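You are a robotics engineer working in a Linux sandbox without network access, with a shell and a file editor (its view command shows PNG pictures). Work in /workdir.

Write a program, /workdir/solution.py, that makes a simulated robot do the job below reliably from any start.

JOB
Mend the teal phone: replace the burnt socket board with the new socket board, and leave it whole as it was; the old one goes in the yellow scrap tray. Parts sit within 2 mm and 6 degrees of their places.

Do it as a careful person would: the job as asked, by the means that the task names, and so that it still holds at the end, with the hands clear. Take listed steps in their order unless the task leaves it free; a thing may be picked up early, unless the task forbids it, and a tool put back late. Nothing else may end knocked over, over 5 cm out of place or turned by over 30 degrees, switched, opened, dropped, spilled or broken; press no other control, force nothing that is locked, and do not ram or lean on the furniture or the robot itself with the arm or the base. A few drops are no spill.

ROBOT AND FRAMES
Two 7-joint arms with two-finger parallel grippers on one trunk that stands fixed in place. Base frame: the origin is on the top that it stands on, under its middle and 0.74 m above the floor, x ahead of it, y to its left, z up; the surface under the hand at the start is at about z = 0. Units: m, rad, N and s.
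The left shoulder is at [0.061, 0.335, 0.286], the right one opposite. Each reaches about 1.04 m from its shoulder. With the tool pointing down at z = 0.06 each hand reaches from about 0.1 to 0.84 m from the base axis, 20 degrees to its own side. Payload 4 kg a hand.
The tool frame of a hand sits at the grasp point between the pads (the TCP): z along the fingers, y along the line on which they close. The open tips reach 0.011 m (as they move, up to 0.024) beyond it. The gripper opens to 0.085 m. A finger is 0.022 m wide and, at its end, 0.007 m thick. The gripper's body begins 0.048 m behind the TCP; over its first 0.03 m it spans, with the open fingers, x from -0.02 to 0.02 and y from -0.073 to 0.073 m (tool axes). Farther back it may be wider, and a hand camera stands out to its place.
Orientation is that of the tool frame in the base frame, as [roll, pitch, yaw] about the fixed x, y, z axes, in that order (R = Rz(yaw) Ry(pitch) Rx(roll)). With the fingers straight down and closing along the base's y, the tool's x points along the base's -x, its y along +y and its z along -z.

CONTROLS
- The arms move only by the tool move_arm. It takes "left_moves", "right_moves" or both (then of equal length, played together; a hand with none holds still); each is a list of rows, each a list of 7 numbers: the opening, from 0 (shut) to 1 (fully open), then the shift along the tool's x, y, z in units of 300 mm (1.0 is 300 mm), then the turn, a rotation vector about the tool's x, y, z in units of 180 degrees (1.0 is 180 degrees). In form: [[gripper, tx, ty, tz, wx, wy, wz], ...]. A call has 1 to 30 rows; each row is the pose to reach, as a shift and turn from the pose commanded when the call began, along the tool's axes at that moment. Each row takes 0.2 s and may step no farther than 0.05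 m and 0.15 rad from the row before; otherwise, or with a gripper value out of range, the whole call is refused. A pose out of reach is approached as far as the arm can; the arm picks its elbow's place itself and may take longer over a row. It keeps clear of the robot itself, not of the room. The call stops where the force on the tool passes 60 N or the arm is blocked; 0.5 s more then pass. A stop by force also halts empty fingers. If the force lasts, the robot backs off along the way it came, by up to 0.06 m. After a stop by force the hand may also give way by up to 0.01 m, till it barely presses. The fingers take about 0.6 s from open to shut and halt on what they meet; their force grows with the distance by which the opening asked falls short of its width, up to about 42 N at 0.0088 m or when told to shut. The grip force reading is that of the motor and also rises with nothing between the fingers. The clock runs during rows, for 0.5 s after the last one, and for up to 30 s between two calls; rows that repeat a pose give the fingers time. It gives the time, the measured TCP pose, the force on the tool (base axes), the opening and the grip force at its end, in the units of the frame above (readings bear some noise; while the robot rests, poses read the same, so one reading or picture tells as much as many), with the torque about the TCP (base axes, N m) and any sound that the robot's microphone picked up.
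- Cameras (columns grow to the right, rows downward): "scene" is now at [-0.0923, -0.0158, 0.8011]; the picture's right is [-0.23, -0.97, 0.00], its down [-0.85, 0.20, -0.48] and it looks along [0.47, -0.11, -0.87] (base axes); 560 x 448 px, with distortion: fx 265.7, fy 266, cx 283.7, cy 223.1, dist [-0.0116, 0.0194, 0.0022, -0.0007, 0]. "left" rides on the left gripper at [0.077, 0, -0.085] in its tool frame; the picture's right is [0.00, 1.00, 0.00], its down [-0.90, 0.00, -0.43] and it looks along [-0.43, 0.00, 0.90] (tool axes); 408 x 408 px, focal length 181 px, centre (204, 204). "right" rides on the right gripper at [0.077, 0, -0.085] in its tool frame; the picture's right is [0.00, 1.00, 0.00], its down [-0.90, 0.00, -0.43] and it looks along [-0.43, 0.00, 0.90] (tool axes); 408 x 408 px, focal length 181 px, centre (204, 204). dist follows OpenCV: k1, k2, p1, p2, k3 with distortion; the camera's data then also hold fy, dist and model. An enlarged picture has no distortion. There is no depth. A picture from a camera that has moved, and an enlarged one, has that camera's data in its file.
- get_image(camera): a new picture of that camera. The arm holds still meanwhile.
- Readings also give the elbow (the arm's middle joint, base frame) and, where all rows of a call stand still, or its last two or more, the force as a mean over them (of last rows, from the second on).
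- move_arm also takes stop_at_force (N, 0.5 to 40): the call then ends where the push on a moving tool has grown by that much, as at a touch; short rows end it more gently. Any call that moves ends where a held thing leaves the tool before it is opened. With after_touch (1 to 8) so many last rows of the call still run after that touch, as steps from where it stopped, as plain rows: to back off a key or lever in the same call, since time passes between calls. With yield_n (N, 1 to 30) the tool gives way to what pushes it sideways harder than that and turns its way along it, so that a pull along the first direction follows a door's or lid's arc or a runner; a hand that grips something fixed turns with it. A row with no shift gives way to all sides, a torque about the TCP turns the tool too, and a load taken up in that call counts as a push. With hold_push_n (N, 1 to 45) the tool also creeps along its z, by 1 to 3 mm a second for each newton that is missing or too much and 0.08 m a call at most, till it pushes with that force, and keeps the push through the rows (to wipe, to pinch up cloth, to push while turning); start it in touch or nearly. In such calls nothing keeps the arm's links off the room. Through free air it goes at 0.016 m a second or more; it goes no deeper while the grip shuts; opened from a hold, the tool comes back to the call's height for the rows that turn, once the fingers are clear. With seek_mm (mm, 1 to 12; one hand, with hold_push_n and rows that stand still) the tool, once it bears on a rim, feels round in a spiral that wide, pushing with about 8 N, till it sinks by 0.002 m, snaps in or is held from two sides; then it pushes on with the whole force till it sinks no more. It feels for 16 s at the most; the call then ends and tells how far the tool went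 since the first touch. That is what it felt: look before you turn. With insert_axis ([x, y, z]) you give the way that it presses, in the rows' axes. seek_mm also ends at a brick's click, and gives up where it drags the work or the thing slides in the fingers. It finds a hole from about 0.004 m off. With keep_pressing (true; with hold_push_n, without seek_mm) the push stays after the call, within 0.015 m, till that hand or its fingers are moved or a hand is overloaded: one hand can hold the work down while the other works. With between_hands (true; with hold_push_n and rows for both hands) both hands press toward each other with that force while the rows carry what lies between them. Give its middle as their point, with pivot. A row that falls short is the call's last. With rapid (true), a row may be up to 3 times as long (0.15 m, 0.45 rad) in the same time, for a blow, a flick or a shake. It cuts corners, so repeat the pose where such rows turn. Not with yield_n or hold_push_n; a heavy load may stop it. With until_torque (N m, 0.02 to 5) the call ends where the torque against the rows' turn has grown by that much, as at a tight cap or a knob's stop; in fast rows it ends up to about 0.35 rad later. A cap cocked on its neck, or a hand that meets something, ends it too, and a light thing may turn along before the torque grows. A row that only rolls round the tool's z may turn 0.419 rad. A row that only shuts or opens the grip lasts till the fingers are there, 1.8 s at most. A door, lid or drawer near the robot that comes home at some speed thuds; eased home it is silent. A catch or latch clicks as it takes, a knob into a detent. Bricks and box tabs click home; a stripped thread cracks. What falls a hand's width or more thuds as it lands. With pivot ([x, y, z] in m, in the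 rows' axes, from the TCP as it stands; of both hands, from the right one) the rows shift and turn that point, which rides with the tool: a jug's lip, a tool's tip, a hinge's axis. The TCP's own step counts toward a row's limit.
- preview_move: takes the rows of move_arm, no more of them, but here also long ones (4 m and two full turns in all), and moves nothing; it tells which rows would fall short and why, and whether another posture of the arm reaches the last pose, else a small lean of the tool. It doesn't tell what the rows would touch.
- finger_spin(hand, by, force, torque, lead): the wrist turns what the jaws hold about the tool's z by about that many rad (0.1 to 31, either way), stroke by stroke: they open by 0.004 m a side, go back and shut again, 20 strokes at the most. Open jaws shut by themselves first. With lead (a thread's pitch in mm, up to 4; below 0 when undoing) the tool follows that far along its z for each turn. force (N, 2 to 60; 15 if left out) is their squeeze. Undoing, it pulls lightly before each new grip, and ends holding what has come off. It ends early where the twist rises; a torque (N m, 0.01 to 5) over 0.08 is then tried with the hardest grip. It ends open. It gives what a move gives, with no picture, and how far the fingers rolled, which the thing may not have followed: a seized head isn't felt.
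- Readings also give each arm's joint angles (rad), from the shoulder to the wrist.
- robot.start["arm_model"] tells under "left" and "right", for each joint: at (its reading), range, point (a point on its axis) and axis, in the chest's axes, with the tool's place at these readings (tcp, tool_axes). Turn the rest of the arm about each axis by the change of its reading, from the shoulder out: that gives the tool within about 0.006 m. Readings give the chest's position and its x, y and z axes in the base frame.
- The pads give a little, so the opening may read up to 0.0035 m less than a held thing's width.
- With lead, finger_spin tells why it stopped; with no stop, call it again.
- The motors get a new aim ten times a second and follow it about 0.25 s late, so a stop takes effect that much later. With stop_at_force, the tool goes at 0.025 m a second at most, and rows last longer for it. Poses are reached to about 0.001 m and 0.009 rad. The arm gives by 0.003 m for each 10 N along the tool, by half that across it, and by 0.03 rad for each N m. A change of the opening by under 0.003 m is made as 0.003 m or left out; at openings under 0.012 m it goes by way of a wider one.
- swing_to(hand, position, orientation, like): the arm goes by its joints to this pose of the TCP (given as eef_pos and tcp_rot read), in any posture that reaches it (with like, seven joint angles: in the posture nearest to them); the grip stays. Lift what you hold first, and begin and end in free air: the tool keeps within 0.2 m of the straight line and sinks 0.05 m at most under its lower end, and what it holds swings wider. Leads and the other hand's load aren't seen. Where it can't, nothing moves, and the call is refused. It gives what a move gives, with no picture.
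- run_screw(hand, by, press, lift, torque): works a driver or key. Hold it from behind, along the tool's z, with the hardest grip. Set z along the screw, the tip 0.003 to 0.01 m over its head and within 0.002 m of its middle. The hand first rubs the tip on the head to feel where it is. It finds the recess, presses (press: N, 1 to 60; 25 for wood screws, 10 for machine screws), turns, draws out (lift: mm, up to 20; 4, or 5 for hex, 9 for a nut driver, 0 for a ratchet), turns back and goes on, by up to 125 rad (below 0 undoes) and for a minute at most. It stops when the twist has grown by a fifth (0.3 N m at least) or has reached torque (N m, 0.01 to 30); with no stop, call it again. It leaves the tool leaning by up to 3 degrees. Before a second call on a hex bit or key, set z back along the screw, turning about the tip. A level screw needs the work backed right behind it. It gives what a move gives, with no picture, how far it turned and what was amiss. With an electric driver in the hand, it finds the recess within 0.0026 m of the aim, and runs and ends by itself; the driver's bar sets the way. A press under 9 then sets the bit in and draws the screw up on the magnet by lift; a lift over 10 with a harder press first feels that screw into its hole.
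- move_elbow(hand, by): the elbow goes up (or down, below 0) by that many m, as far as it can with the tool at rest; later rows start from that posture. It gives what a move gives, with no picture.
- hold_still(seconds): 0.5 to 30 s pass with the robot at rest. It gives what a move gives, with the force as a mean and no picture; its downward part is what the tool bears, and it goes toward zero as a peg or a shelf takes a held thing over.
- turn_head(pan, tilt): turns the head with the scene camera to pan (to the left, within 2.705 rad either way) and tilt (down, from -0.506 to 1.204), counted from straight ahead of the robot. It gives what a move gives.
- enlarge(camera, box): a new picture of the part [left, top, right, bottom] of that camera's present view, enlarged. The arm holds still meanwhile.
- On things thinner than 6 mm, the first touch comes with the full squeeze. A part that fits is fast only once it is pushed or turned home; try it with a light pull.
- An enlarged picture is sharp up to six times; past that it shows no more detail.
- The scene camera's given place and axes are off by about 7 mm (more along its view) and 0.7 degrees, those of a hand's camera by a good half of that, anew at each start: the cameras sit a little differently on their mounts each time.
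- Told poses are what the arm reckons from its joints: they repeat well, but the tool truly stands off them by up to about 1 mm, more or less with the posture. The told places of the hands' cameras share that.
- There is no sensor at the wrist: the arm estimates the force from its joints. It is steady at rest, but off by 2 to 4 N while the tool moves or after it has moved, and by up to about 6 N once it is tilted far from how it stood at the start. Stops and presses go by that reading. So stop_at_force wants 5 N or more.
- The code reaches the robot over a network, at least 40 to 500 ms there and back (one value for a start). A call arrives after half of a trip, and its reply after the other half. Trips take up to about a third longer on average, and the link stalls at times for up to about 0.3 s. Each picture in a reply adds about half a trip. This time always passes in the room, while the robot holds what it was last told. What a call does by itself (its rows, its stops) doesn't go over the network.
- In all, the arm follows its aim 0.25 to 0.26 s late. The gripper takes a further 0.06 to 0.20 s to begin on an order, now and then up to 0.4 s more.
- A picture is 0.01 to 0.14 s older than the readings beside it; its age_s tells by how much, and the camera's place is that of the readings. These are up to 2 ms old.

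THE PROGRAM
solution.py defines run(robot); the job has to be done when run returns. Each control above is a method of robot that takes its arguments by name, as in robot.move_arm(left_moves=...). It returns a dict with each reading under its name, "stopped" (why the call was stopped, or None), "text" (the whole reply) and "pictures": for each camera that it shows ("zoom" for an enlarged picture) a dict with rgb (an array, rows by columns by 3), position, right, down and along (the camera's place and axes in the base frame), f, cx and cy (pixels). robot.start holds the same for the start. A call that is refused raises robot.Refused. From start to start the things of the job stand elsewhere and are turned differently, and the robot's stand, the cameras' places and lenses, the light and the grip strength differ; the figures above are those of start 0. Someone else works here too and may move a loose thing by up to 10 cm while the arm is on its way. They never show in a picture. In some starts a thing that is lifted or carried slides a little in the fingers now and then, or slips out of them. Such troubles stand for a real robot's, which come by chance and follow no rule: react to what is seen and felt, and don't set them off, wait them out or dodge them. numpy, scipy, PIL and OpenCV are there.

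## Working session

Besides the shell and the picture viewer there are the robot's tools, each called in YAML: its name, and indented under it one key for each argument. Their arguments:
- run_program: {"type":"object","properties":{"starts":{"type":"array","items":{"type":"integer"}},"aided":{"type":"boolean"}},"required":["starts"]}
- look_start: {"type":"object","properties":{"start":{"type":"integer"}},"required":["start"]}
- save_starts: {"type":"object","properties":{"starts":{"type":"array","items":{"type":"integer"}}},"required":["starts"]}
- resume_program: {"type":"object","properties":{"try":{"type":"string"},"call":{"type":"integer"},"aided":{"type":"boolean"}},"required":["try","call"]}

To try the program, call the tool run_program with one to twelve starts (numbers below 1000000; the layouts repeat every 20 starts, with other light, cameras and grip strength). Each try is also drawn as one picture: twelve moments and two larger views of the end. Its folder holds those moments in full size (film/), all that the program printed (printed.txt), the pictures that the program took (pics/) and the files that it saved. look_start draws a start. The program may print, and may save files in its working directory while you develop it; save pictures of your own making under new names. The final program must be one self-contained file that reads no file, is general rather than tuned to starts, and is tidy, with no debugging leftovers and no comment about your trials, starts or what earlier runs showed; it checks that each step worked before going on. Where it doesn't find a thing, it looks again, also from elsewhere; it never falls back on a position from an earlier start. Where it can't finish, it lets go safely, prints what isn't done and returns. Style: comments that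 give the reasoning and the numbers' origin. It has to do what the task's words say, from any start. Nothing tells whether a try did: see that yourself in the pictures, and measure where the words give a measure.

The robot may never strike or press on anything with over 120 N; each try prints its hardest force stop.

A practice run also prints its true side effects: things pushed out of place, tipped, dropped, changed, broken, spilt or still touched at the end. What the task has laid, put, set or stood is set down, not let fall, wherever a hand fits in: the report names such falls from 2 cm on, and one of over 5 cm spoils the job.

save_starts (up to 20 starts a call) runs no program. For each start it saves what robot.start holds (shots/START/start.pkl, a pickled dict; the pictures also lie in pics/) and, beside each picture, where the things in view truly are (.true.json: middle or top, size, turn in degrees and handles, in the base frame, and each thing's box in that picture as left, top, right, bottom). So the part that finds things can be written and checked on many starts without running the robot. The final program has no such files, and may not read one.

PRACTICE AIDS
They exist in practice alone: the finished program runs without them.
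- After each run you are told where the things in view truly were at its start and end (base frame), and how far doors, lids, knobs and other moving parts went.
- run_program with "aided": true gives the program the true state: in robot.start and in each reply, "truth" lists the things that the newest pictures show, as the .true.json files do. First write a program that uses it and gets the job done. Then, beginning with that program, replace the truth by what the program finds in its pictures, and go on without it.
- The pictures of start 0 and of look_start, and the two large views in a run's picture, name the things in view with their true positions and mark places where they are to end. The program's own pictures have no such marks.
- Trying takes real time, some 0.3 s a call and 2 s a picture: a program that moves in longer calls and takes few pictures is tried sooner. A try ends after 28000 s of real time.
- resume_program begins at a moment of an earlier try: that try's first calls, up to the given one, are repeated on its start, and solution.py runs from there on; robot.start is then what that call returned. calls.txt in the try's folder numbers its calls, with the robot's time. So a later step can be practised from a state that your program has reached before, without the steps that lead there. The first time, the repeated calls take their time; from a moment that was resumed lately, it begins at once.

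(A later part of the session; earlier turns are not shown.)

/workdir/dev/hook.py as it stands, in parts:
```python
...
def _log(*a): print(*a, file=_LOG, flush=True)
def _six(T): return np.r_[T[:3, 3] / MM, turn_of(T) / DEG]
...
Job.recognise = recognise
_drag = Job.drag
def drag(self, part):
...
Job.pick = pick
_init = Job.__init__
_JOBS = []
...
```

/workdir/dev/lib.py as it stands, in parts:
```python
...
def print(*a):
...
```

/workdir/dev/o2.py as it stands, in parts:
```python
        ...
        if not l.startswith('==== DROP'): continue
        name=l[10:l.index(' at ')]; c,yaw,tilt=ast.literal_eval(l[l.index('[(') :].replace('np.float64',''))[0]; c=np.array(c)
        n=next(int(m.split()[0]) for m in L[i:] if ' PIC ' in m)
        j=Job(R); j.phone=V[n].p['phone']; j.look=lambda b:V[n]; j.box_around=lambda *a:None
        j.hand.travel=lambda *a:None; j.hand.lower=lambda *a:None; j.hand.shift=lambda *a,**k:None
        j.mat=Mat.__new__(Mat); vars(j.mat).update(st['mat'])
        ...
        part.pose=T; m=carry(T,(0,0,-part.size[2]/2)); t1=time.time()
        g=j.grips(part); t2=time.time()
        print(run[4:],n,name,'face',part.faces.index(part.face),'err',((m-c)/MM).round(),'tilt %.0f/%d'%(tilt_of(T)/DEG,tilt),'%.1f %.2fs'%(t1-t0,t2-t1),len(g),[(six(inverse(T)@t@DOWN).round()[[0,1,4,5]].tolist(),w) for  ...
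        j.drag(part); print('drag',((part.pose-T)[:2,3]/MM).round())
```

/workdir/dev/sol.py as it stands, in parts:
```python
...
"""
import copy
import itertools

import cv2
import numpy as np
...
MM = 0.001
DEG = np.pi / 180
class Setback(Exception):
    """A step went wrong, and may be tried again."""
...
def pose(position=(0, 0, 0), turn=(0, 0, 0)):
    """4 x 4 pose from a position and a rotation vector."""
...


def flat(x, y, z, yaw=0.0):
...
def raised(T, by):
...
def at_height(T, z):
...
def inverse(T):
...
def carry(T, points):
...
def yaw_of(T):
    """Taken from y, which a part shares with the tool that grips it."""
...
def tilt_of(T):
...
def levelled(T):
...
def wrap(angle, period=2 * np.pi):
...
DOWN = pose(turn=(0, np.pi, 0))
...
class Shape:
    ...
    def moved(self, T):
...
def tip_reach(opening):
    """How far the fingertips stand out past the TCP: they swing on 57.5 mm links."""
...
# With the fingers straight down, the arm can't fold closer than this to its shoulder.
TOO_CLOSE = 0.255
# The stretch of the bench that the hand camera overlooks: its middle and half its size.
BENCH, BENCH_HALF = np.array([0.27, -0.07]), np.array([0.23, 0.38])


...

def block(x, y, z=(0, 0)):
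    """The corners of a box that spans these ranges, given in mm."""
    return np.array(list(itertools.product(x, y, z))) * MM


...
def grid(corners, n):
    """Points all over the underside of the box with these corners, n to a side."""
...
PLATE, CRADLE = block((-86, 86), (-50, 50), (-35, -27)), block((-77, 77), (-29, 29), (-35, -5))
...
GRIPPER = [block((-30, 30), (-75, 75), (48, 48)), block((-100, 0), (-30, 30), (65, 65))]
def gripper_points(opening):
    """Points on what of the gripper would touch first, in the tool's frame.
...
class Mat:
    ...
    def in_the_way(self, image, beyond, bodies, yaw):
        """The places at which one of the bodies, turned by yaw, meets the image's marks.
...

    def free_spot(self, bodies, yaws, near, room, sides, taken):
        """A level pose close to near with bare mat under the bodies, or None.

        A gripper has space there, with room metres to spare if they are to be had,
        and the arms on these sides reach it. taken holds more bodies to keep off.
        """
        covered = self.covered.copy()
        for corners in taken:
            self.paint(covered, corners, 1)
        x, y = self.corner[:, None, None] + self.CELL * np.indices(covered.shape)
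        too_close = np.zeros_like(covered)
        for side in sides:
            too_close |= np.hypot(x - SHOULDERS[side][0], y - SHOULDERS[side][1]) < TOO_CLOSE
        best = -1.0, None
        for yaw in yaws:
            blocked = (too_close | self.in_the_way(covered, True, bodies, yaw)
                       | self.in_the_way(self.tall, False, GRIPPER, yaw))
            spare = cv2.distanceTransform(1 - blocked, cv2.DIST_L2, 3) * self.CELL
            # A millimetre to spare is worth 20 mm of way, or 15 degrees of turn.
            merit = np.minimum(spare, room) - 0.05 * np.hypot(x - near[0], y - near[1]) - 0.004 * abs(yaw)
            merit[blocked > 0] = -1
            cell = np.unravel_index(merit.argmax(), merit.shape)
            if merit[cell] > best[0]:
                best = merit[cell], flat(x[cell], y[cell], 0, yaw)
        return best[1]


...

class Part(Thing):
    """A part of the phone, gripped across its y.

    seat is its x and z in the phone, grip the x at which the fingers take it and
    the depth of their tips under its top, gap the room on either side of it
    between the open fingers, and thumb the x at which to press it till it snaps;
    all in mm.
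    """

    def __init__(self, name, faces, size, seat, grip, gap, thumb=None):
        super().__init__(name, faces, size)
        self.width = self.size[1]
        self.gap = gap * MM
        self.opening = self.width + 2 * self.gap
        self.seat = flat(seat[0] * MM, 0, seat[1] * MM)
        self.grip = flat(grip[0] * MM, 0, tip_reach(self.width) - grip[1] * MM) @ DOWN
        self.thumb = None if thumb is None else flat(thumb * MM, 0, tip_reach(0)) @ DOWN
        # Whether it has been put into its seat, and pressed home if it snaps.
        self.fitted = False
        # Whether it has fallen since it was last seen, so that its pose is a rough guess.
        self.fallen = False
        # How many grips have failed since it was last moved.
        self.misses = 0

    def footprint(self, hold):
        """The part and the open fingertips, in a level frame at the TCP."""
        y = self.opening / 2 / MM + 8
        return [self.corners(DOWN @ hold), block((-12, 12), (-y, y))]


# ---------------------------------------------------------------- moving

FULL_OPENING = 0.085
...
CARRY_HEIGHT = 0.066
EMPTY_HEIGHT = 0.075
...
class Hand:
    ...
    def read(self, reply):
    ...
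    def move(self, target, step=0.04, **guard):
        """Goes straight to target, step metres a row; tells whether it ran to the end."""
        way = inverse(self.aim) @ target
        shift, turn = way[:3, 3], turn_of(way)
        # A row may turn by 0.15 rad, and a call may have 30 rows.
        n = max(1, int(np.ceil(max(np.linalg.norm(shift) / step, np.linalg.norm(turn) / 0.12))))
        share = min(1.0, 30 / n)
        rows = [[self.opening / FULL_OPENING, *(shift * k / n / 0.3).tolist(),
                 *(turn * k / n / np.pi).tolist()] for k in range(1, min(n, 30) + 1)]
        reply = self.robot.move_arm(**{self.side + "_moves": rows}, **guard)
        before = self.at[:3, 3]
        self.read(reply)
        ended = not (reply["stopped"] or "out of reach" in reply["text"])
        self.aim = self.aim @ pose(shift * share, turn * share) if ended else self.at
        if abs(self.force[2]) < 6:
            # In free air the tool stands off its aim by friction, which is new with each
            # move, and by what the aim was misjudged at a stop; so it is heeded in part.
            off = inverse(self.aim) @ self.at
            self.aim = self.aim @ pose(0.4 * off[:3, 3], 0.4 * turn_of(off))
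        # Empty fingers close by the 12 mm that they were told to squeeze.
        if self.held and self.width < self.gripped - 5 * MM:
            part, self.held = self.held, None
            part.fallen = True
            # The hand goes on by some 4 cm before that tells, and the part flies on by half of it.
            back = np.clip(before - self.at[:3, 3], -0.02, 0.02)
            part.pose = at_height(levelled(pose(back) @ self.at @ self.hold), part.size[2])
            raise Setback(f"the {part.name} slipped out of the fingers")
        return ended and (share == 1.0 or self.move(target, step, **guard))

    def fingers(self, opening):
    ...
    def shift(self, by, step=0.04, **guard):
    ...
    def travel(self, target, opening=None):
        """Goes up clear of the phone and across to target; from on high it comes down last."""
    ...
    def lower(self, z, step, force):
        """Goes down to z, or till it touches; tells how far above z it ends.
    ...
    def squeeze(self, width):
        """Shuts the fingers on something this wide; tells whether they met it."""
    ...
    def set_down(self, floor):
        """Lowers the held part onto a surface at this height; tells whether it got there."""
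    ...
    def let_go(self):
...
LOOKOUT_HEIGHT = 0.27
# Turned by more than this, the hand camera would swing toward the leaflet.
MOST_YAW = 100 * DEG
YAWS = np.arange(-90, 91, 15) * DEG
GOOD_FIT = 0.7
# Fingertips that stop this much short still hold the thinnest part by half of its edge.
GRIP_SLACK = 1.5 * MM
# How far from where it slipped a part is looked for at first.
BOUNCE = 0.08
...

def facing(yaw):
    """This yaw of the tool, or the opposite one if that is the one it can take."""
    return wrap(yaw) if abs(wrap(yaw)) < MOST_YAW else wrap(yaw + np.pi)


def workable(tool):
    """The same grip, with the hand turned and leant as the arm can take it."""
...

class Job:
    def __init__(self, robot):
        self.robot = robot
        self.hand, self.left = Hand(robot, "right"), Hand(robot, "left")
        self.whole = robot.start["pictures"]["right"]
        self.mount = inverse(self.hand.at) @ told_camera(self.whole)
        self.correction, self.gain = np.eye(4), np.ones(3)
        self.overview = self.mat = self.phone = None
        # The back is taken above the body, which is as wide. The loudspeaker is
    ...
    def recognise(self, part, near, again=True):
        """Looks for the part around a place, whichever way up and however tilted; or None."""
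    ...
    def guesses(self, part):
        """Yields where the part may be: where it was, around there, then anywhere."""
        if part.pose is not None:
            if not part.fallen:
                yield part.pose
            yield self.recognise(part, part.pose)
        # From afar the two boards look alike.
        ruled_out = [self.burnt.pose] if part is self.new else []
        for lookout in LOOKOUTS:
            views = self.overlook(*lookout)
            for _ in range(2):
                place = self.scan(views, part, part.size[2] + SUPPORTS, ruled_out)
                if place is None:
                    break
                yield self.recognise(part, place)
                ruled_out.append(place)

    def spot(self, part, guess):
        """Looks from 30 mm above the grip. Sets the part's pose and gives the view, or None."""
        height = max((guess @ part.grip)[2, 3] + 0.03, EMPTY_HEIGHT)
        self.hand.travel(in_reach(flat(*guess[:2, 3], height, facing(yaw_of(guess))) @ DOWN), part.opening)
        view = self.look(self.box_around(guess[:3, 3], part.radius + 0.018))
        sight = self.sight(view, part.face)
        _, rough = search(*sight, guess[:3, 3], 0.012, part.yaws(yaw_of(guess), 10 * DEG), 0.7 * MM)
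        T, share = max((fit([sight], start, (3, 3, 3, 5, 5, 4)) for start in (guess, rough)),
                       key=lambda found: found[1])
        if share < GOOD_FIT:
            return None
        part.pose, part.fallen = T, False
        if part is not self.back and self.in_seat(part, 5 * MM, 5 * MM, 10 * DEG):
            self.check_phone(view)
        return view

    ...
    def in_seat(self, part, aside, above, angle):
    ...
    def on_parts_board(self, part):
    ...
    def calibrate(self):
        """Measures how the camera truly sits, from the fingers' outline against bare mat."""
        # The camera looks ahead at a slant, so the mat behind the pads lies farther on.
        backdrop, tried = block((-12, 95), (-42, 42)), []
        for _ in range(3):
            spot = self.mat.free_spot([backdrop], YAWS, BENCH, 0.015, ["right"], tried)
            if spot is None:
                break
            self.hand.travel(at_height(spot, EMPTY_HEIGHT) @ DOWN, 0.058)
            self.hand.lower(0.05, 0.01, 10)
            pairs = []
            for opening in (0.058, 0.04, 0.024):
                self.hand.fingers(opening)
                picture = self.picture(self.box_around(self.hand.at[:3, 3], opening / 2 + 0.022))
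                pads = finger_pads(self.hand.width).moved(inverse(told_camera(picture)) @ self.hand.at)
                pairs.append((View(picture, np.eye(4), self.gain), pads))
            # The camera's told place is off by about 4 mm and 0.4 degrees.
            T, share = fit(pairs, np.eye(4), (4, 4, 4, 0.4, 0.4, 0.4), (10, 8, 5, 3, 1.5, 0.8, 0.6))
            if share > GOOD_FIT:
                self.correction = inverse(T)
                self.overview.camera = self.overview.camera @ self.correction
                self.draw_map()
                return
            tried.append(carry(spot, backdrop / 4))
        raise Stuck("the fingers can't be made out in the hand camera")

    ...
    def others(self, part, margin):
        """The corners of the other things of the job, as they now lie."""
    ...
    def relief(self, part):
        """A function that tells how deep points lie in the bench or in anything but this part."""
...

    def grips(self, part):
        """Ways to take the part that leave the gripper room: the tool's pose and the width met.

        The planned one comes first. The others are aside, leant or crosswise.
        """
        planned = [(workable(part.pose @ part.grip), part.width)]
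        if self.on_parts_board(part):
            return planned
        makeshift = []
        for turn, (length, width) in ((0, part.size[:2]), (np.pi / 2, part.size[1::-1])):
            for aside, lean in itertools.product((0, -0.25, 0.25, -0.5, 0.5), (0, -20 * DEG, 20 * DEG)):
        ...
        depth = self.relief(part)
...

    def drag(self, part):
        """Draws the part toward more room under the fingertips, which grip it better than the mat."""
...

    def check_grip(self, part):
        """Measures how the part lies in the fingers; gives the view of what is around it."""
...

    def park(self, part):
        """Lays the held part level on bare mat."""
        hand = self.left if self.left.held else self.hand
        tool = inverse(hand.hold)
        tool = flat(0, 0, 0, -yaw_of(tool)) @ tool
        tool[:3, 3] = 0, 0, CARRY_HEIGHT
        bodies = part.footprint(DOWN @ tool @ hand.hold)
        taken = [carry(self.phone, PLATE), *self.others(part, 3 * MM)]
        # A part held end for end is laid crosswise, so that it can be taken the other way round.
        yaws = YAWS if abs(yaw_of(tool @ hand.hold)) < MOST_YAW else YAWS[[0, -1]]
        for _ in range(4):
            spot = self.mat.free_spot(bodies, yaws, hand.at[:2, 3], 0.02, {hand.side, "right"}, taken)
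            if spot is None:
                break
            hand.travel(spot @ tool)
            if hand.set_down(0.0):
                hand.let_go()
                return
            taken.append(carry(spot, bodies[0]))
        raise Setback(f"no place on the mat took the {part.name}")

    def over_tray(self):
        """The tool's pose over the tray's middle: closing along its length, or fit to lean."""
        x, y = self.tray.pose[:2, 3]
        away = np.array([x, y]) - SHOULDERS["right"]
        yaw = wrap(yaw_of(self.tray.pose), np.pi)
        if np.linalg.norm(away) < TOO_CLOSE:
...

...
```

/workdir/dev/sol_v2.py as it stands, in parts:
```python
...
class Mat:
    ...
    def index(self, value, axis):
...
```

```bash
cd /workdir; python - <<'EOF'
s=open('dev/sol.py').read()
def rep(a,b,n=1):
    global s
    assert s.count(a)==n,(s.count(a),a)
    s=s.replace(a,b)
def between(a,b,new):
    global s
    i=s.index(a); j=s.index(b,i)
    s=s[:i]+new+s[j:]

rep('''import copy
import itertools
''','''import copy
import itertools
from collections import namedtuple
''')
between('''    def free_spot(self, bodies, yaws, near, room, sides, taken):''','''        covered = self.covered.copy()''','''    def free_spot(self, low, high, yaws, near, sides, taken):
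        """A level pose close to near, with up to 20 mm to spare, or None.

        There the low bodies are over bare mat and off those in taken, the high ones
        are off all that is tall, and the arms on these sides reach.
        """
''')
rep('''            blocked = (too_close | self.in_the_way(covered, True, bodies, yaw)
                       | self.in_the_way(self.tall, False, GRIPPER, yaw))''','''            blocked = (too_close | self.in_the_way(covered, True, low, yaw)
                       | self.in_the_way(self.tall, False, high, yaw))''')
rep('''np.minimum(spare, room)''','''np.minimum(spare, 0.02)''')
rep('''self.mat.free_spot([backdrop], YAWS, BENCH, 0.015, ["right"], tried)''','''self.mat.free_spot([backdrop], GRIPPER, YAWS, BENCH, ["right"], tried)''')
between('''class Part(Thing):''','''# ---------------------------------------------------------------- moving''','''# A way to take a part: the tool's pose, the width that the fingers meet, and by how
# much the tool may stop above that pose.
Grip = namedtuple("Grip", "tool width slack")


class Part(Thing):
    """A part of the phone, gripped across its y.

    seat is its x and z in the phone, grip the x at which the fingers take it and
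    the depth of their tips under its top, gap the room on either side of it
    between the open fingers, and thumb the x at which to press it till it snaps;
    all in mm.
    """

    def __init__(self, name, faces, size, seat, grip, gap, thumb=None):
        super().__init__(name, faces, size)
        self.width, self.depth, self.gap = self.size[1], grip[1] * MM, gap * MM
        self.opening = self.width + 2 * self.gap
        self.seat = flat(seat[0] * MM, 0, seat[1] * MM)
        self.grip = flat(grip[0] * MM, 0, tip_reach(self.width) - self.depth) @ DOWN
        self.thumb = None if thumb is None else flat(thumb * MM, 0, tip_reach(0)) @ DOWN
        # Whether it has been put into its seat, and pressed home if it snaps.
        self.fitted = False
        # Whether it lies where it was laid, at a spot chosen to leave the fingers room.
        self.parked = False
        # Whether it has fallen or been pushed since it was last seen, so that its pose is a guess.
        self.astray = False
        # How many grips have failed since it was last moved.
        self.misses = 0

    def grip_at(self, tool, width, depth):
        """Fingers hold by 2.5 mm of an edge, and by half of a board's."""
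        return Grip(workable(tool), width, max(depth - 2.5 * MM, 1.5 * MM) / np.cos(tilt_of(tool)))

    def planned_grip(self):
        return self.grip_at(self.pose @ self.grip, self.width, self.depth)

    def makeshift_grips(self):
        """Grips aside, leant or crosswise and down to the underside, the plainest first."""
        ranked = []
        for turn, (length, width) in ((0, self.size[:2]), (np.pi / 2, self.size[1::-1])):
            if width + 2 * self.gap > FULL_OPENING:
                continue
            for aside, lean in itertools.product((0, -0.25, 0.25, -0.45, 0.45), (0, -20 * DEG, 20 * DEG)):
                tips = flat(0, 0, -self.size[2], turn) @ pose((aside * length, 0, 0), (0, lean, 0))
                tool = self.pose @ tips @ flat(0, 0, tip_reach(width)) @ DOWN
                ranked.append((tilt_of(tool) + abs(aside), self.grip_at(tool, width, self.size[2])))
        return [grip for _, grip in sorted(ranked, key=lambda pair: pair[0])]


''')
# facing/workable move up beside in_reach
i=s.index('def facing(yaw):'); j=s.index('class Job:')
fw=s[i:j]; s=s[:i]+s[j:]
rep('''def block(x, y, z=(0, 0)):''',fw+'''def block(x, y, z=(0, 0)):''')
rep('''# Turned by more than this, the hand camera would swing toward the leaflet.
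MOST_YAW = 100 * DEG
''','')
rep('''TOO_CLOSE = 0.255
''','''TOO_CLOSE = 0.255
# Turned by more than this, the hand camera would swing toward the leaflet.
MOST_YAW = 100 * DEG
''')
rep('''# Fingertips that stop this much short still hold the thinnest part by half of its edge.
GRIP_SLACK = 1.5 * MM
''','')
rep('''            part.fallen = True
''','''            part.astray = True
''')
rep('''            if not part.fallen:
                yield part.pose
            yield self.recognise(part, part.pose)
''','''            if not part.astray:
                yield part.pose
            part.parked = False
            yield self.recognise(part, part.pose)
''')
rep('''part.pose, part.fallen = T, False''','''part.pose, part.astray = T, False''')
between('''    def grips(self, part):''','''    def check_grip(''','''    def has_room(self, part, grip, depth):
        return tilt_of(grip.tool) < 40 * DEG and all(
            depth(carry(grip.tool, gripper_points(opening))).max() < grip.slack
            for opening in (grip.width, grip.width + 2 * part.gap))

    def way_out(self, part, depth):
        """The direction and the length of the shift that gives the planned grip the most room."""
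        lying = at_height(levelled(part.pose), part.size[2])
        needed = np.vstack([carry(lying, grid(part.corners(np.eye(4), 2 * MM), 9)),
                            carry(workable(lying @ part.grip), gripper_points(part.opening))])
        ways = np.array([flat(0, 0, 0, yaw)[:3, 0] for yaw in np.arange(0, 360, 15) * DEG])
        lengths = np.arange(5, 36, 5) * MM
        depths = depth(needed + ways[:, None, None] * lengths[:, None, None])
        crowding = np.clip(depths - 1.5 * MM, 0, 0.02).sum(2)
        # Summed along each way, so that none leads across something else.
        best = crowding.sum(1).argmin()
        return ways[best], lengths[crowding[best].argmin()] + 4 * MM

    def wipe(self, part, depth):
        """Shifts the part toward more room with the shut fingers.

        They push it from behind if they fit there. Else they press on it as far back
        as they can and draw it along, since they grip it better than the mat does.
        """
        way, length = self.way_out(part, depth)
        corners = part.corners(part.pose)
        along = (corners - part.pose[:3, 3]) @ way
        for ahead in np.arange(along.min() - 10 * MM, along.max(), 2 * MM):
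            x, y, _ = part.pose[:3, 3] + way * ahead
            tool = workable(flat(x, y, tip_reach(0), np.arctan2(-way[0], way[1])) @ DOWN)
            floor = depth(carry(tool, gripper_points(0))).max()
            if floor < corners[:, 2].max() - 2 * MM:
                break
        hand = self.hand
        hand.travel(at_height(tool, EMPTY_HEIGHT), 0.0)
        if hand.lower(tool[2, 3] + floor + 0.5 * MM, 2 * MM, 6) > 1 * MM:
            # The arm's give makes this a push of 6 N.
            hand.shift((0, 0, -2 * MM))
        # Sliding on over its far edge, the fingers could tip it up.
        length = min(length, 0.025)
        hand.shift(way * length, 3 * MM, stop_at_force=20)
        part.pose, part.astray = pose(way * length) @ part.pose, True

    # ------------------------------------------------------------ handling

    def take(self, part):
        """Picks the part up, or else gives it room; tells whether it is held as planned."""
        grip = planned = part.planned_grip()
        if not (part.parked or self.on_parts_board(part) or self.in_seat(part, 5 * MM, 5 * MM, 10 * DEG)):
            depth = self.relief(part)
            grips = [g for g in [planned, *part.makeshift_grips()] if self.has_room(part, g, depth)]
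            if part.misses >= min(len(grips), 2):
                part.misses = 0
                self.wipe(part, depth)
                return False
            grip = grips[part.misses]
        part.parked, part.misses = False, part.misses + 1
        self.grasp(part, grip)
        if grip is planned:
            self.check_grip(part)
        self.hand.held, part.fitted, part.misses = part, False, 0
        # The arm gives by 3 mm for 10 N, so 12 mm is a pull of up to 40 N on the catches.
        self.hand.shift((0, 0, 12 * MM), 1.5 * MM)
        return grip is planned

    def grasp(self, part, grip):
        hand, tool = self.hand, grip.tool
        hand.travel(at_height(tool, max(EMPTY_HEIGHT, tool[2, 3] + 0.02)), grip.width + 2 * part.gap)
        if not hand.move(raised(tool, 7 * MM), 0.01, stop_at_force=10):
            raise Setback(f"the fingers didn't get down to the {part.name}")
        hand.move(raised(tool, 4 * MM), 2 * MM, stop_at_force=8)
        if hand.lower(tool[2, 3], 2 * MM, 7) > grip.slack:
            raise Setback(f"the fingers met something above the {part.name}")
        if not hand.squeeze(grip.width):
            raise Setback(f"the fingers missed the {part.name}")
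        hand.hold = inverse(hand.at) @ part.pose

''')
between('''    def park(self, part):''','''    def over_tray(self):''','''    def park(self, part):
        """Lays the held part level on bare mat, where the planned grip can take it again."""
        hand = self.left if self.left.held else self.hand
        tool = inverse(hand.hold)
        tool = flat(0, 0, 0, -yaw_of(tool)) @ tool
        tool[:3, 3] = 0, 0, CARRY_HEIGHT
        lying = tool @ hand.hold
        hands = [np.eye(4), levelled(lying @ part.grip)]
        y = part.opening / 2 / MM + 8
        low = [part.corners(lying)] + [carry(T, block((-12, 12), (-y, y))) for T in hands]
        high = [carry(T, body) for T in hands for body in GRIPPER]
        yaws = [yaw for yaw in YAWS if abs(wrap(yaw + yaw_of(lying))) < MOST_YAW]
        taken = [carry(self.phone, PLATE), *self.others(part, 3 * MM)]
        for _ in range(4):
            spot = self.mat.free_spot(low, high, yaws, hand.at[:2, 3], {hand.side, "right"}, taken)
            if spot is None:
                break
            hand.travel(spot @ tool)
            if hand.set_down(0.0):
                hand.let_go()
                part.parked = True
                return
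            taken.append(carry(spot, low[0]))
        raise Setback(f"no place on the mat took the {part.name}")

''')
open('dev/sol.py','w').write(s)

h=open('dev/hook.py').read()
i=h.index('_drag = Job.drag'); j=h.index('_init = Job.__init__')
h=h[:i]+'''_wipe = Job.wipe
def wipe(self, part, depth):
    p = part.pose; _log('!!!! WIPE', part.name, _six(p)); _wipe(self, part, depth); _log('!!!!   by', (part.pose - p)[:2, 3] / MM, 'tips at %.0f' % ((self.hand.at[2, 3] - tip_reach(0)) / MM), self.hand.force)
Job.wipe = wipe
_grasp = Job.grasp
def grasp(self, part, grip):
    if not np.allclose(grip.tool, part.planned_grip().tool): _log('!!!! MAKESHIFT', part.name, _six(part.pose).round(), 'grip', _six(inverse(part.pose) @ grip.tool @ DOWN).round(), grip.width)
    _grasp(self, part, grip)
Job.grasp = grasp
'''+h[j:]
open('dev/hook.py','w').write(h)
o=open('dev/o2.py').read()
o=o.replace("j.hand.lower=lambda *a:None","j.hand.lower=lambda *a:print('tips %.0f'%((a[0]-tip_reach(0))/MM),end=' ') or 0")
o=o.replace("g=j.grips(part)","d=j.relief(part); g=[x for x in [part.planned_grip(),*part.makeshift_grips()] if j.has_room(part,x,d)]").replace("for t,w in g[:1]","for t,w,_ in g[:1]").replace("j.drag(part)","j.wipe(part,d)")
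open('dev/o2.py','w').write(o)
EOF
grep -n "footprint\|fallen" dev/sol.py; export PYTHONPATH=dev:$PYTHONPATH; python dev/o2.py 029_start{1,2,3,4,8,10} 2>&1 | sed 's/np.float64//g'
```

```text
183:# A part that has fallen may show its underside; its frame is then on that face.
569:        # Whether it has fallen or been pushed since it was last seen, so that its pose is a guess.
start1 39 phone back face 0 err [-0.  0. -2.] tilt 35/34 1.6 0.01s 5 [([-5.0, 0.0, 3.0, -0.0], (0.058))] tips 30 drag [  0. -25.]
start1 190 loudspeaker face 1 err [-1.  1.  0.] tilt 3/180 3.2 0.02s 23 [([1.0, 0.0, -0.0, -0.0], (0.046))] tips 1 drag [0. 9.]
start1 211 burnt board face 0 err [-1.  0.  1.] tilt 15/21 3.0 0.02s 12 [([0.0, 0.0, -0.0, -0.0], (0.04))] tips 30 drag [-24.  -6.]
start1 245 new board face 0 err [-2.  0.  3.] tilt 18/10 1.8 0.01s 12 [([-0.0, 8.0, 16.0, 89.0], (0.014))] tips 8 drag [ 7. 12.]
start1 298 loudspeaker face 1 err [ 0. -0. -2.] tilt 2/180 2.5 0.01s 7 [([0.0, -0.0, -0.0, -0.0], (0.046))] tips 3 drag [-5.  8.]
start2 39 phone back face 0 err [-1.  2.  2.] tilt 18/11 1.6 0.01s 0 [] tips 9 drag [ 0. 25.]
start3 39 phone back face 0 err [-0.  1. -1.] tilt 2/0 1.7 0.01s 3 [([-31.0, 0.0, -0.0, -0.0], (0.058))] tips 4 drag [-2. -9.]
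start3 60 loudspeaker face 0 err [-1.  1.  1.] tilt 1/0 3.7 0.03s 31 [([2.0, 0.0, -0.0, -0.0], (0.046))] tips 1 drag [5. 8.]
start3 79 burnt board face 0 err [-2.  1.  5.] tilt 5/0 3.7 0.03s 14 [([0.0, 0.0, -0.0, 0.0], (0.04))] tips 8 drag [ -6. -24.]
start3 115 new board face 0 err [-1.  1.  2.] tilt 9/0 2.8 0.02s 10 [([-0.0, -0.0, -0.0, 90.0], (0.014))] tips 1 drag [ 0. 19.]
start3 178 loudspeaker face 0 err [-1.  0.  1.] tilt 1/0 2.8 0.02s 18 [([2.0, 0.0, -0.0, 0.0], (0.046))] tips 30 drag [  0. -25.]
start3 231 phone back face 0 err [-1.  0. -0.] tilt 1/0 1.9 0.02s 7 [([0.0, 0.0, -0.0, -0.0], (0.058))] tips 3 drag [-2. -9.]
start4 39 phone back face 0 err [-1. -0. -1.] tilt 1/0 1.8 0.01s 16 [([-0.0, 0.0, -0.0, -0.0], (0.058))] tips 1 drag [9. 0.]
start4 58 loudspeaker face 0 err [-1. -1.  0.] tilt 0/0 2.8 0.02s 15 [([1.0, 0.0, -0.0, 0.0], (0.046))] tips 1 drag [0. 9.]
start4 77 burnt board face 0 err [ 1. -1.  1.] tilt 27/16 3.6 0.01s 1 [([14.0, 0.0, 0.0, -177.0], (0.04))] tips 30 drag [-24.   6.]
start4 111 new board face 1 err [-1. -1. -1.] tilt 5/180 2.7 0.02s 2 [([-4.0, 0.0, -0.0, 0.0], (0.04))] tips 1 drag [6. 6.]
start4 180 loudspeaker face 0 err [-1. -0. -0.] tilt 0/0 3.5 0.03s 12 [([2.0, 0.0, -0.0, -0.0], (0.046))] tips 1 drag [0. 9.]
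start4 227 phone back face 0 err [-1. -0. -1.] tilt 1/0 1.9 0.02s 16 [([-0.0, 0.0, -0.0, -0.0], (0.058))] tips 1 drag [9. 0.]
start8 39 phone back face 0 err [ 4. -1. -6.] tilt 6/10 2.1 0.01s 0 [] tips 8 drag [  0. -25.]
start8 254 loudspeaker face 0 err [-0.  0.  0.] tilt 16/16 3.7 0.02s 12 [([-0.0, -8.0, -16.0, 89.0], (0.03))] tips 8 drag [-6. 24.]
start8 297 burnt board face 0 err [-1.  1.  2.] tilt 4/0 3.7 0.03s 6 [([-4.0, -0.0, -0.0, 0.0], (0.04))] tips 4 drag [-2. -9.]
start8 332 new board face 0 err [-2.  0.  7.] tilt 23/15 2.6 0.02s 13 [([0.0, -8.0, -16.0, 89.0], (0.014))] tips 9 drag [ 6. 24.]
start8 385 loudspeaker face 0 err [-1.  0.  0.] tilt 1/0 3.3 0.02s 21 [([2.0, 0.0, -0.0, -0.0], (0.046))] tips 4 drag [2. 9.]
start8 432 phone back face 0 err [-0.  0. -0.] tilt 1/0 1.4 0.02s 15 [([-0.0, -0.0, -0.0, -0.0], (0.058))] tips 1 drag [9. 2.]
start10 39 phone back face 0 err [ 1. -0. -0.] tilt 36/36 2.3 0.02s 9 [([0.0, -0.0, -0.0, 0.0], (0.058))] tips 31 drag [  0. -25.]
```

```bash
cd /workdir; cat dev/sol.py dev/hook.py dev/e_drop.py > solution.py
```

```text
(no output)
```

run_program:
  starts: [1,2,8,10,13,17]
  aided: true

```text
start 1: the program ran to its end; ended at 527 s after 351 calls; force stops 0; side effects: none; picture: runs/030_start1/film.png
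truly, at the start (base frame, m): new socket board middle [0.223, 0.094, 0.015], turned -119.0 degrees; teal phone back middle [0.274, -0.04, 0.031], turned -90.0 degrees; yellow scrap tray top [0.153, -0.177, 0.004], turned -110.0 degrees; leaflet middle [0.488, -0.149, 0.133], turned -87.0 degrees; pencil middle [0.599, 0.236, 0.089], turned -9.0 degrees; pen middle [0.613, 0.208, 0.075], turned 49.0 degrees; pen middle [0.639, 0.204, 0.075], turned 111.0 degrees; pencil middle [0.662, 0.225, 0.089], turned 170.0 degrees; marker pen middle [0.627, 0.247, 0.072], turned 37.0 degrees; blue metal sleeve middle [0.381, 0.285, 0.043], turned -90.0 degrees; purple round cell middle [0.304, 0.241, 0.037], turned -90.0 degrees; pot of pens middle [0.63, 0.231, 0.049], turned -70.0 degrees; purple round cell middle [0.304, 0.273, 0.037], turned -90.0 degrees; yellow scrap tray middle [0.153, -0.177, 0.011], turned -110.0 degrees; small parts board middle [0.223, 0.094, 0.007], turned -119.0 degrees; purple round cell middle [0.304, 0.305, 0.037], turned -90.0 degrees
truly, at the end (base frame, m): new socket board middle [0.269, 0.08, 0.002], turned -117.0 degrees; loudspeaker module middle [0.145, -0.038, 0.003], turned -90.0 degrees; teal phone back middle [0.302, -0.155, 0.004], turned -90.0 degrees; burnt socket board middle [0.151, -0.184, 0.006], turned -31.0 degrees; yellow scrap tray top [0.153, -0.177, 0.004], turned -110.0 degrees; small parts board middle [0.238, 0.103, 0.007], turned -116.0 degrees; purple round cell middle [0.304, 0.241, 0.037], turned -90.0 degrees; orange dust cap middle [0.234, 0.22, 0.005], turned -90.0 degrees; orange dust cap middle [0.179, 0.22, 0.005], turned -90.0 degrees; purple round cell middle [0.304, 0.273, 0.037], turned -90.0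 degrees; purple round cell middle [0.304, 0.305, 0.037], turned -90.0 degrees; blue metal sleeve middle [0.381, 0.285, 0.043], turned -90.0 degrees; black cell holder middle [0.304, 0.305, 0.008], turned -90.0 degrees; white cell spacer middle [0.234, 0.325, 0.011], turned -90.0 degrees; purple round cell middle [0.304, 0.337, 0.037], turned -90.0 degrees; grey top cap middle [0.179, 0.325, 0.004], turned -90.0 degrees
Trying again: the phone back slipped out of the fingers.
Trying again: the loudspeaker slipped out of the fingers.
Trying again: the loudspeaker isn't to be made out in the fingers.
Trying again: the burnt board slipped out of the fingers.
Trying again: the new board slipped out of the fingers.
Trying again: the fingers missed the new board.
Trying again: the fingers missed the new board.
Trying again: the fingers missed the new board.
Trying again: the fingers met something above the new board.
Trying again: the fingers missed the new board.
Trying again: the fingers missed the new board.
Trying again: the fingers met something above the new board.
Trying again: the fingers met something above the new board.
Trying again: the fingers missed the new board.
Trying again: the fingers met something above the new board.
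Trying again: the fingers met something above the new board.
Trying again: the fingers met something above the new board.
Stopped: the new board couldn't be brought to its place. Not done: set the new board on its pins; snap the loudspeaker in; snap the back on.

start 2: the program ran to its end; ended at 430 s after 252 calls; force stops 0; side effects: none; picture: runs/030_start2/film.png
truly, at the start (base frame, m): new socket board middle [0.192, -0.1, 0.015], turned -119.0 degrees; teal phone back middle [0.324, -0.14, 0.031], turned -90.0 degrees; yellow scrap tray top [0.36, -0.313, 0.004], turned -73.0 degrees; yellow scrap tray middle [0.36, -0.313, 0.011], turned -73.0 degrees; leaflet middle [0.588, -0.251, 0.133], turned -96.0 degrees; pencil middle [0.649, 0.136, 0.089], turned -9.0 degrees; pen middle [0.663, 0.108, 0.075], turned 49.0 degrees; purple round cell middle [0.354, 0.141, 0.037], turned -90.0 degrees; blue metal sleeve middle [0.431, 0.185, 0.043], turned -90.0 degrees; pen middle [0.689, 0.104, 0.075], turned 111.0 degrees; purple round cell middle [0.354, 0.173, 0.037], turned -90.0 degrees; pencil middle [0.712, 0.125, 0.089], turned 170.0 degrees; marker pen middle [0.677, 0.147, 0.072], turned 37.0 degrees; purple round cell middle [0.354, 0.205, 0.037], turned -90.0 degrees; pot of pens middle [0.68, 0.131, 0.049], turned -70.0 degrees; orange dust cap middle [0.284, 0.12, 0.005], turned -90.0 degrees
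truly, at the end (base frame, m): new socket board middle [0.192, -0.1, 0.015], turned -119.0 degrees; loudspeaker module middle [0.282, -0.14, 0.03], turned -90.0 degrees; teal phone back middle [0.316, -0.068, 0.008], turned -91.0 degrees; burnt socket board middle [0.273, -0.14, 0.03], turned -90.0 degrees; yellow scrap tray top [0.36, -0.313, 0.004], turned -73.0 degrees; small parts board middle [0.192, -0.1, 0.007], turned -119.0 degrees; purple round cell middle [0.354, 0.141, 0.037], turned -90.0 degrees; orange dust cap middle [0.284, 0.12, 0.005], turned -90.0 degrees; orange dust cap middle [0.229, 0.12, 0.005], turned -90.0 degrees; purple round cell middle [0.354, 0.173, 0.037], turned -90.0 degrees; yellow scrap tray middle [0.36, -0.313, 0.011], turned -73.0 degrees; blue metal sleeve middle [0.431, 0.185, 0.043], turned -90.0 degrees; purple round cell middle [0.354, 0.205, 0.037], turned -90.0 degrees; leaflet middle [0.588, -0.251, 0.133], turned -96.0 degrees; black cell holder middle [0.354, 0.205, 0.008], turned -90.0 degrees; purple round cell middle [0.354, 0.269, 0.037], turned -90.0 degrees
Trying again: the phone back slipped out of the fingers.
Stopped: the phone back couldn't be brought to its place. Not done: take the back off; take the loudspeaker out; put the burnt board in the tray; set the new board on its pins; snap the loudspeaker in; snap the back on.

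start 8: the program ran to its end; ended at 285 s after 206 calls; force stops 0; side effects: none; picture: runs/030_start8/film.png
truly, at the start (base frame, m): new socket board middle [0.28, 0.093, 0.015], turned -83.0 degrees; teal phone back middle [0.324, -0.09, 0.031], turned -90.0 degrees; yellow scrap tray top [0.147, -0.094, 0.004], turned -107.0 degrees; leaflet middle [0.566, -0.181, 0.133], turned -89.0 degrees; purple round cell middle [0.354, 0.191, 0.037], turned -90.0 degrees; purple round cell middle [0.354, 0.223, 0.037], turned -90.0 degrees; blue metal sleeve middle [0.431, 0.235, 0.043], turned -90.0 degrees; small parts board middle [0.28, 0.093, 0.007], turned -83.0 degrees; purple round cell middle [0.354, 0.255, 0.037], turned -90.0 degrees; orange dust cap middle [0.284, 0.17, 0.005], turned -90.0 degrees; purple round cell middle [0.354, 0.287, 0.037], turned -90.0 degrees; orange dust cap middle [0.229, 0.17, 0.005], turned -90.0 degrees; black cell holder middle [0.354, 0.255, 0.008], turned -90.0 degrees; purple round cell middle [0.354, 0.319, 0.037], turned -90.0 degrees; pencil middle [0.649, 0.186, 0.089], turned -9.0 degrees; white cell spacer middle [0.284, 0.275, 0.011], turned -90.0 degrees
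truly, at the end (base frame, m): new socket board middle [0.28, 0.093, 0.015], turned -83.0 degrees; loudspeaker module middle [0.282, -0.09, 0.03], turned -90.0 degrees; teal phone back middle [0.322, -0.16, 0.009], turned -93.0 degrees; burnt socket board middle [0.273, -0.09, 0.03], turned -90.0 degrees; yellow scrap tray top [0.147, -0.094, 0.004], turned -107.0 degrees; leaflet middle [0.566, -0.181, 0.133], turned -89.0 degrees; yellow scrap tray middle [0.147, -0.094, 0.011], turned -107.0 degrees; purple round cell middle [0.354, 0.319, 0.037], turned -90.0 degrees; small parts board middle [0.28, 0.093, 0.007], turned -83.0 degrees; purple round cell middle [0.354, 0.287, 0.037], turned -90.0 degrees; purple round cell middle [0.354, 0.255, 0.037], turned -90.0 degrees; steel assembly stand middle [0.314, 0.45, 0.009], turned -90.0 degrees; blue metal sleeve middle [0.431, 0.235, 0.043], turned -90.0 degrees; purple round cell middle [0.354, 0.223, 0.037], turned -90.0 degrees; leaflet middle [0.598, 0.45, 0.133], turned -90.0 degrees; white cell spacer middle [0.284, 0.275, 0.011], turned -90.0 degrees
Trying again: the phone back slipped out of the fingers.
Trying again: the fingers met something above the phone back.
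Trying again: the fingers didn't get down to the phone back.
Trying again: the fingers met something above the phone back.
Trying again: the fingers met something above the phone back.
Trying again: the fingers met something above the phone back.
Trying again: the fingers didn't get down to the phone back.
Trying again: the fingers met something above the phone back.
Trying again: the fingers met something above the phone back.
Trying again: the fingers met something above the phone back.
Trying again: the fingers didn't get down to the phone back.
Trying again: the fingers met something above the phone back.
Trying again: the fingers didn't get down to the phone back.
Trying again: the fingers met something above the phone back.
Stopped: the phone back couldn't be brought to its place. Not done: take the back off; take the loudspeaker out; put the burnt board in the tray; set the new board on its pins; snap the loudspeaker in; snap the back on.

start 10: the program ran to its end; ended at 524 s after 346 calls; force stops 0; side effects: none; picture: runs/030_start10/film.png
truly, at the start (base frame, m): new socket board middle [0.38, 0.12, 0.015], turned -68.0 degrees; teal phone back middle [0.324, -0.04, 0.031], turned -90.0 degrees; yellow scrap tray top [0.172, 0.02, 0.004], turned 73.0 degrees; pencil middle [0.649, 0.236, 0.089], turned -9.0 degrees; leaflet middle [0.55, -0.143, 0.133], turned -88.0 degrees; pen middle [0.663, 0.208, 0.075], turned 49.0 degrees; blue metal sleeve middle [0.431, 0.285, 0.043], turned -90.0 degrees; pen middle [0.689, 0.204, 0.075], turned 111.0 degrees; marker pen middle [0.677, 0.247, 0.072], turned 37.0 degrees; pencil middle [0.712, 0.225, 0.089], turned 170.0 degrees; pen middle [0.699, 0.252, 0.075], turned -132.0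 degrees; purple round cell middle [0.354, 0.241, 0.037], turned -90.0 degrees; purple round cell middle [0.354, 0.273, 0.037], turned -90.0 degrees; pot of pens middle [0.68, 0.231, 0.049], turned -70.0 degrees; purple round cell middle [0.354, 0.305, 0.037], turned -90.0 degrees; purple round cell middle [0.354, 0.337, 0.037], turned -90.0 degrees
truly, at the end (base frame, m): new socket board middle [0.273, -0.04, 0.03], turned -90.0 degrees; teal phone back middle [0.324, -0.04, 0.031], turned -90.0 degrees; burnt socket board middle [0.198, 0.001, 0.006], turned -102.0 degrees; yellow scrap tray top [0.172, 0.02, 0.004], turned 73.0 degrees; yellow scrap tray middle [0.172, 0.02, 0.011], turned 73.0 degrees; small parts board middle [0.38, 0.12, 0.007], turned -68.0 degrees; leaflet middle [0.55, -0.143, 0.133], turned -88.0 degrees; purple round cell middle [0.354, 0.369, 0.037], turned -90.0 degrees; orange dust cap middle [0.284, 0.22, 0.005], turned -90.0 degrees; purple round cell middle [0.354, 0.241, 0.037], turned -90.0 degrees; purple round cell middle [0.354, 0.337, 0.037], turned -90.0 degrees; orange dust cap middle [0.229, 0.22, 0.005], turned -90.0 degrees; purple round cell middle [0.354, 0.305, 0.037], turned -90.0 degrees; blue metal sleeve middle [0.431, 0.285, 0.043], turned -90.0 degrees; purple round cell middle [0.354, 0.273, 0.037], turned -90.0 degrees; white cell spacer middle [0.284, 0.325, 0.011], turned -90.0 degrees
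Trying again: the phone back slipped out of the fingers.
Trying again: the loudspeaker slipped out of the fingers.
Trying again: the burnt board slipped out of the fingers.
Trying again: the new board slipped out of the fingers.
Trying again: the new board slipped out of the fingers.
Trying again: the new board slipped out of the fingers.
Trying again: the fingers met something above the new board.
Trying again: the loudspeaker slipped out of the fingers.
Trying again: the phone back slipped out of the fingers.
Trying again: the fingers missed the phone back.
The phone is mended.

start 13: the program ran to its end; ended at 888 s after 324 calls; force stops 0; side effects: none; picture: runs/030_start13/film.png
truly, at the start (base frame, m): new socket board middle [0.23, 0.126, 0.015], turned -60.0 degrees; teal phone back middle [0.274, -0.04, 0.031], turned -90.0 degrees; yellow scrap tray top [0.28, -0.213, 0.004], turned -122.0 degrees; pencil middle [0.599, 0.236, 0.089], turned -9.0 degrees; pen middle [0.613, 0.208, 0.075], turned 49.0 degrees; leaflet middle [0.488, -0.108, 0.133], turned -86.0 degrees; pen middle [0.639, 0.204, 0.075], turned 111.0 degrees; blue metal sleeve middle [0.381, 0.285, 0.043], turned -90.0 degrees; pencil middle [0.662, 0.225, 0.089], turned 170.0 degrees; marker pen middle [0.627, 0.247, 0.072], turned 37.0 degrees; purple round cell middle [0.304, 0.241, 0.037], turned -90.0 degrees; pot of pens middle [0.63, 0.231, 0.049], turned -70.0 degrees; purple round cell middle [0.304, 0.273, 0.037], turned -90.0 degrees; purple round cell middle [0.304, 0.305, 0.037], turned -90.0 degrees; small parts board middle [0.23, 0.126, 0.007], turned -60.0 degrees; purple round cell middle [0.304, 0.337, 0.037], turned -90.0 degrees
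truly, at the end (base frame, m): new socket board middle [0.23, 0.126, 0.015], turned -60.0 degrees; loudspeaker module middle [0.169, -0.041, 0.003], turned -97.0 degrees; teal phone back middle [0.139, 0.049, 0.004], turned -75.0 degrees; burnt socket board middle [0.217, -0.043, 0.03], turned -96.0 degrees; yellow scrap tray top [0.28, -0.213, 0.004], turned -122.0 degrees; leaflet middle [0.488, -0.108, 0.133], turned -86.0 degrees; yellow scrap tray middle [0.28, -0.213, 0.011], turned -122.0 degrees; small parts board middle [0.23, 0.126, 0.007], turned -60.0 degrees; purple round cell middle [0.304, 0.369, 0.037], turned -90.0 degrees; purple round cell middle [0.304, 0.337, 0.037], turned -90.0 degrees; blue metal sleeve middle [0.381, 0.285, 0.043], turned -90.0 degrees; purple round cell middle [0.304, 0.305, 0.037], turned -90.0 degrees; purple round cell middle [0.304, 0.273, 0.037], turned -90.0 degrees; leaflet middle [0.548, 0.5, 0.133], turned -90.0 degrees; purple round cell middle [0.304, 0.241, 0.037], turned -90.0 degrees; black cell holder middle [0.304, 0.305, 0.008], turned -90.0 degrees
Trying again: the phone back slipped out of the fingers.
Trying again: the loudspeaker slipped out of the fingers.
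Trying again: the burnt board slipped out of the fingers.
Stopped: the burnt board couldn't be brought to its place. Not done: put the burnt board in the tray; set the new board on its pins; snap the loudspeaker in; snap the back on.

start 17: the program ran to its end; ended at 307 s after 225 calls; force stops 0; side effects: none; picture: runs/030_start17/film.png
truly, at the start (base frame, m): new socket board middle [0.269, 0.06, 0.015], turned -111.0 degrees; teal phone back middle [0.274, -0.09, 0.031], turned -90.0 degrees; yellow scrap tray top [0.261, -0.236, 0.004], turned -126.0 degrees; leaflet middle [0.495, -0.097, 0.133], turned -94.0 degrees; pencil middle [0.599, 0.186, 0.089], turned -9.0 degrees; pen middle [0.613, 0.158, 0.075], turned 49.0 degrees; pen middle [0.639, 0.154, 0.075], turned 111.0 degrees; pencil middle [0.662, 0.175, 0.089], turned 170.0 degrees; marker pen middle [0.627, 0.197, 0.072], turned 37.0 degrees; pen middle [0.649, 0.202, 0.075], turned -132.0 degrees; blue metal sleeve middle [0.381, 0.235, 0.043], turned -90.0 degrees; purple round cell middle [0.304, 0.191, 0.037], turned -90.0 degrees; yellow scrap tray middle [0.261, -0.236, 0.011], turned -126.0 degrees; pot of pens middle [0.63, 0.181, 0.049], turned -70.0 degrees; purple round cell middle [0.304, 0.223, 0.037], turned -90.0 degrees; small parts board middle [0.269, 0.06, 0.007], turned -111.0 degrees
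truly, at the end (base frame, m): new socket board middle [0.223, -0.09, 0.03], turned -90.0 degrees; loudspeaker module middle [0.152, -0.078, 0.003], turned -90.0 degrees; teal phone back middle [0.144, 0.012, 0.004], turned -90.0 degrees; burnt socket board middle [0.246, -0.242, 0.006], turned -152.0 degrees; yellow scrap tray top [0.26, -0.234, 0.004], turned -128.0 degrees; small parts board middle [0.27, 0.06, 0.007], turned -112.0 degrees; yellow scrap tray middle [0.26, -0.234, 0.011], turned -128.0 degrees; orange dust cap middle [0.179, 0.17, 0.005], turned -90.0 degrees; orange dust cap middle [0.234, 0.17, 0.005], turned -90.0 degrees; purple round cell middle [0.304, 0.191, 0.037], turned -90.0 degrees; leaflet middle [0.495, -0.097, 0.133], turned -94.0 degrees; purple round cell middle [0.304, 0.319, 0.037], turned -90.0 degrees; leaflet middle [0.548, 0.45, 0.133], turned -90.0 degrees; purple round cell middle [0.304, 0.223, 0.037], turned -90.0 degrees; purple round cell middle [0.304, 0.287, 0.037], turned -90.0 degrees; purple round cell middle [0.304, 0.255, 0.037], turned -90.0 degrees
Trying again: the phone back slipped out of the fingers.
Trying again: the loudspeaker slipped out of the fingers.
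Trying again: the burnt board slipped out of the fingers.
Trying again: the new board slipped out of the fingers.
Trying again: the new board sits askew in the fingers.
Trying again: the arm didn't get to its place.
Trying again: the arm didn't get to its place.
Trying again: the arm didn't get to its place.
Trying again: the arm didn't get to its place.
Trying again: the arm didn't get to its place.
Trying again: the arm didn't get to its place.
Trying again: the arm didn't get to its place.
Trying again: the arm didn't get to its place.
Trying again: the arm didn't get to its place.
Trying again: the arm didn't get to its place.
Trying again: the arm didn't get to its place.
Trying again: the arm didn't get to its place.
Trying again: the arm didn't get to its place.
Trying again: the arm didn't get to its place.
Trying again: the arm didn't get to its place.
Trying again: the arm didn't get to its place.
Trying again: the arm didn't get to its place.
Trying again: the arm didn't get to its place.
Trying again: the arm didn't get to its place.
Trying again: the arm didn't get to its place.
Stopped: the loudspeaker couldn't be brought to its place. Not done: snap the loudspeaker in; snap the back on.
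```

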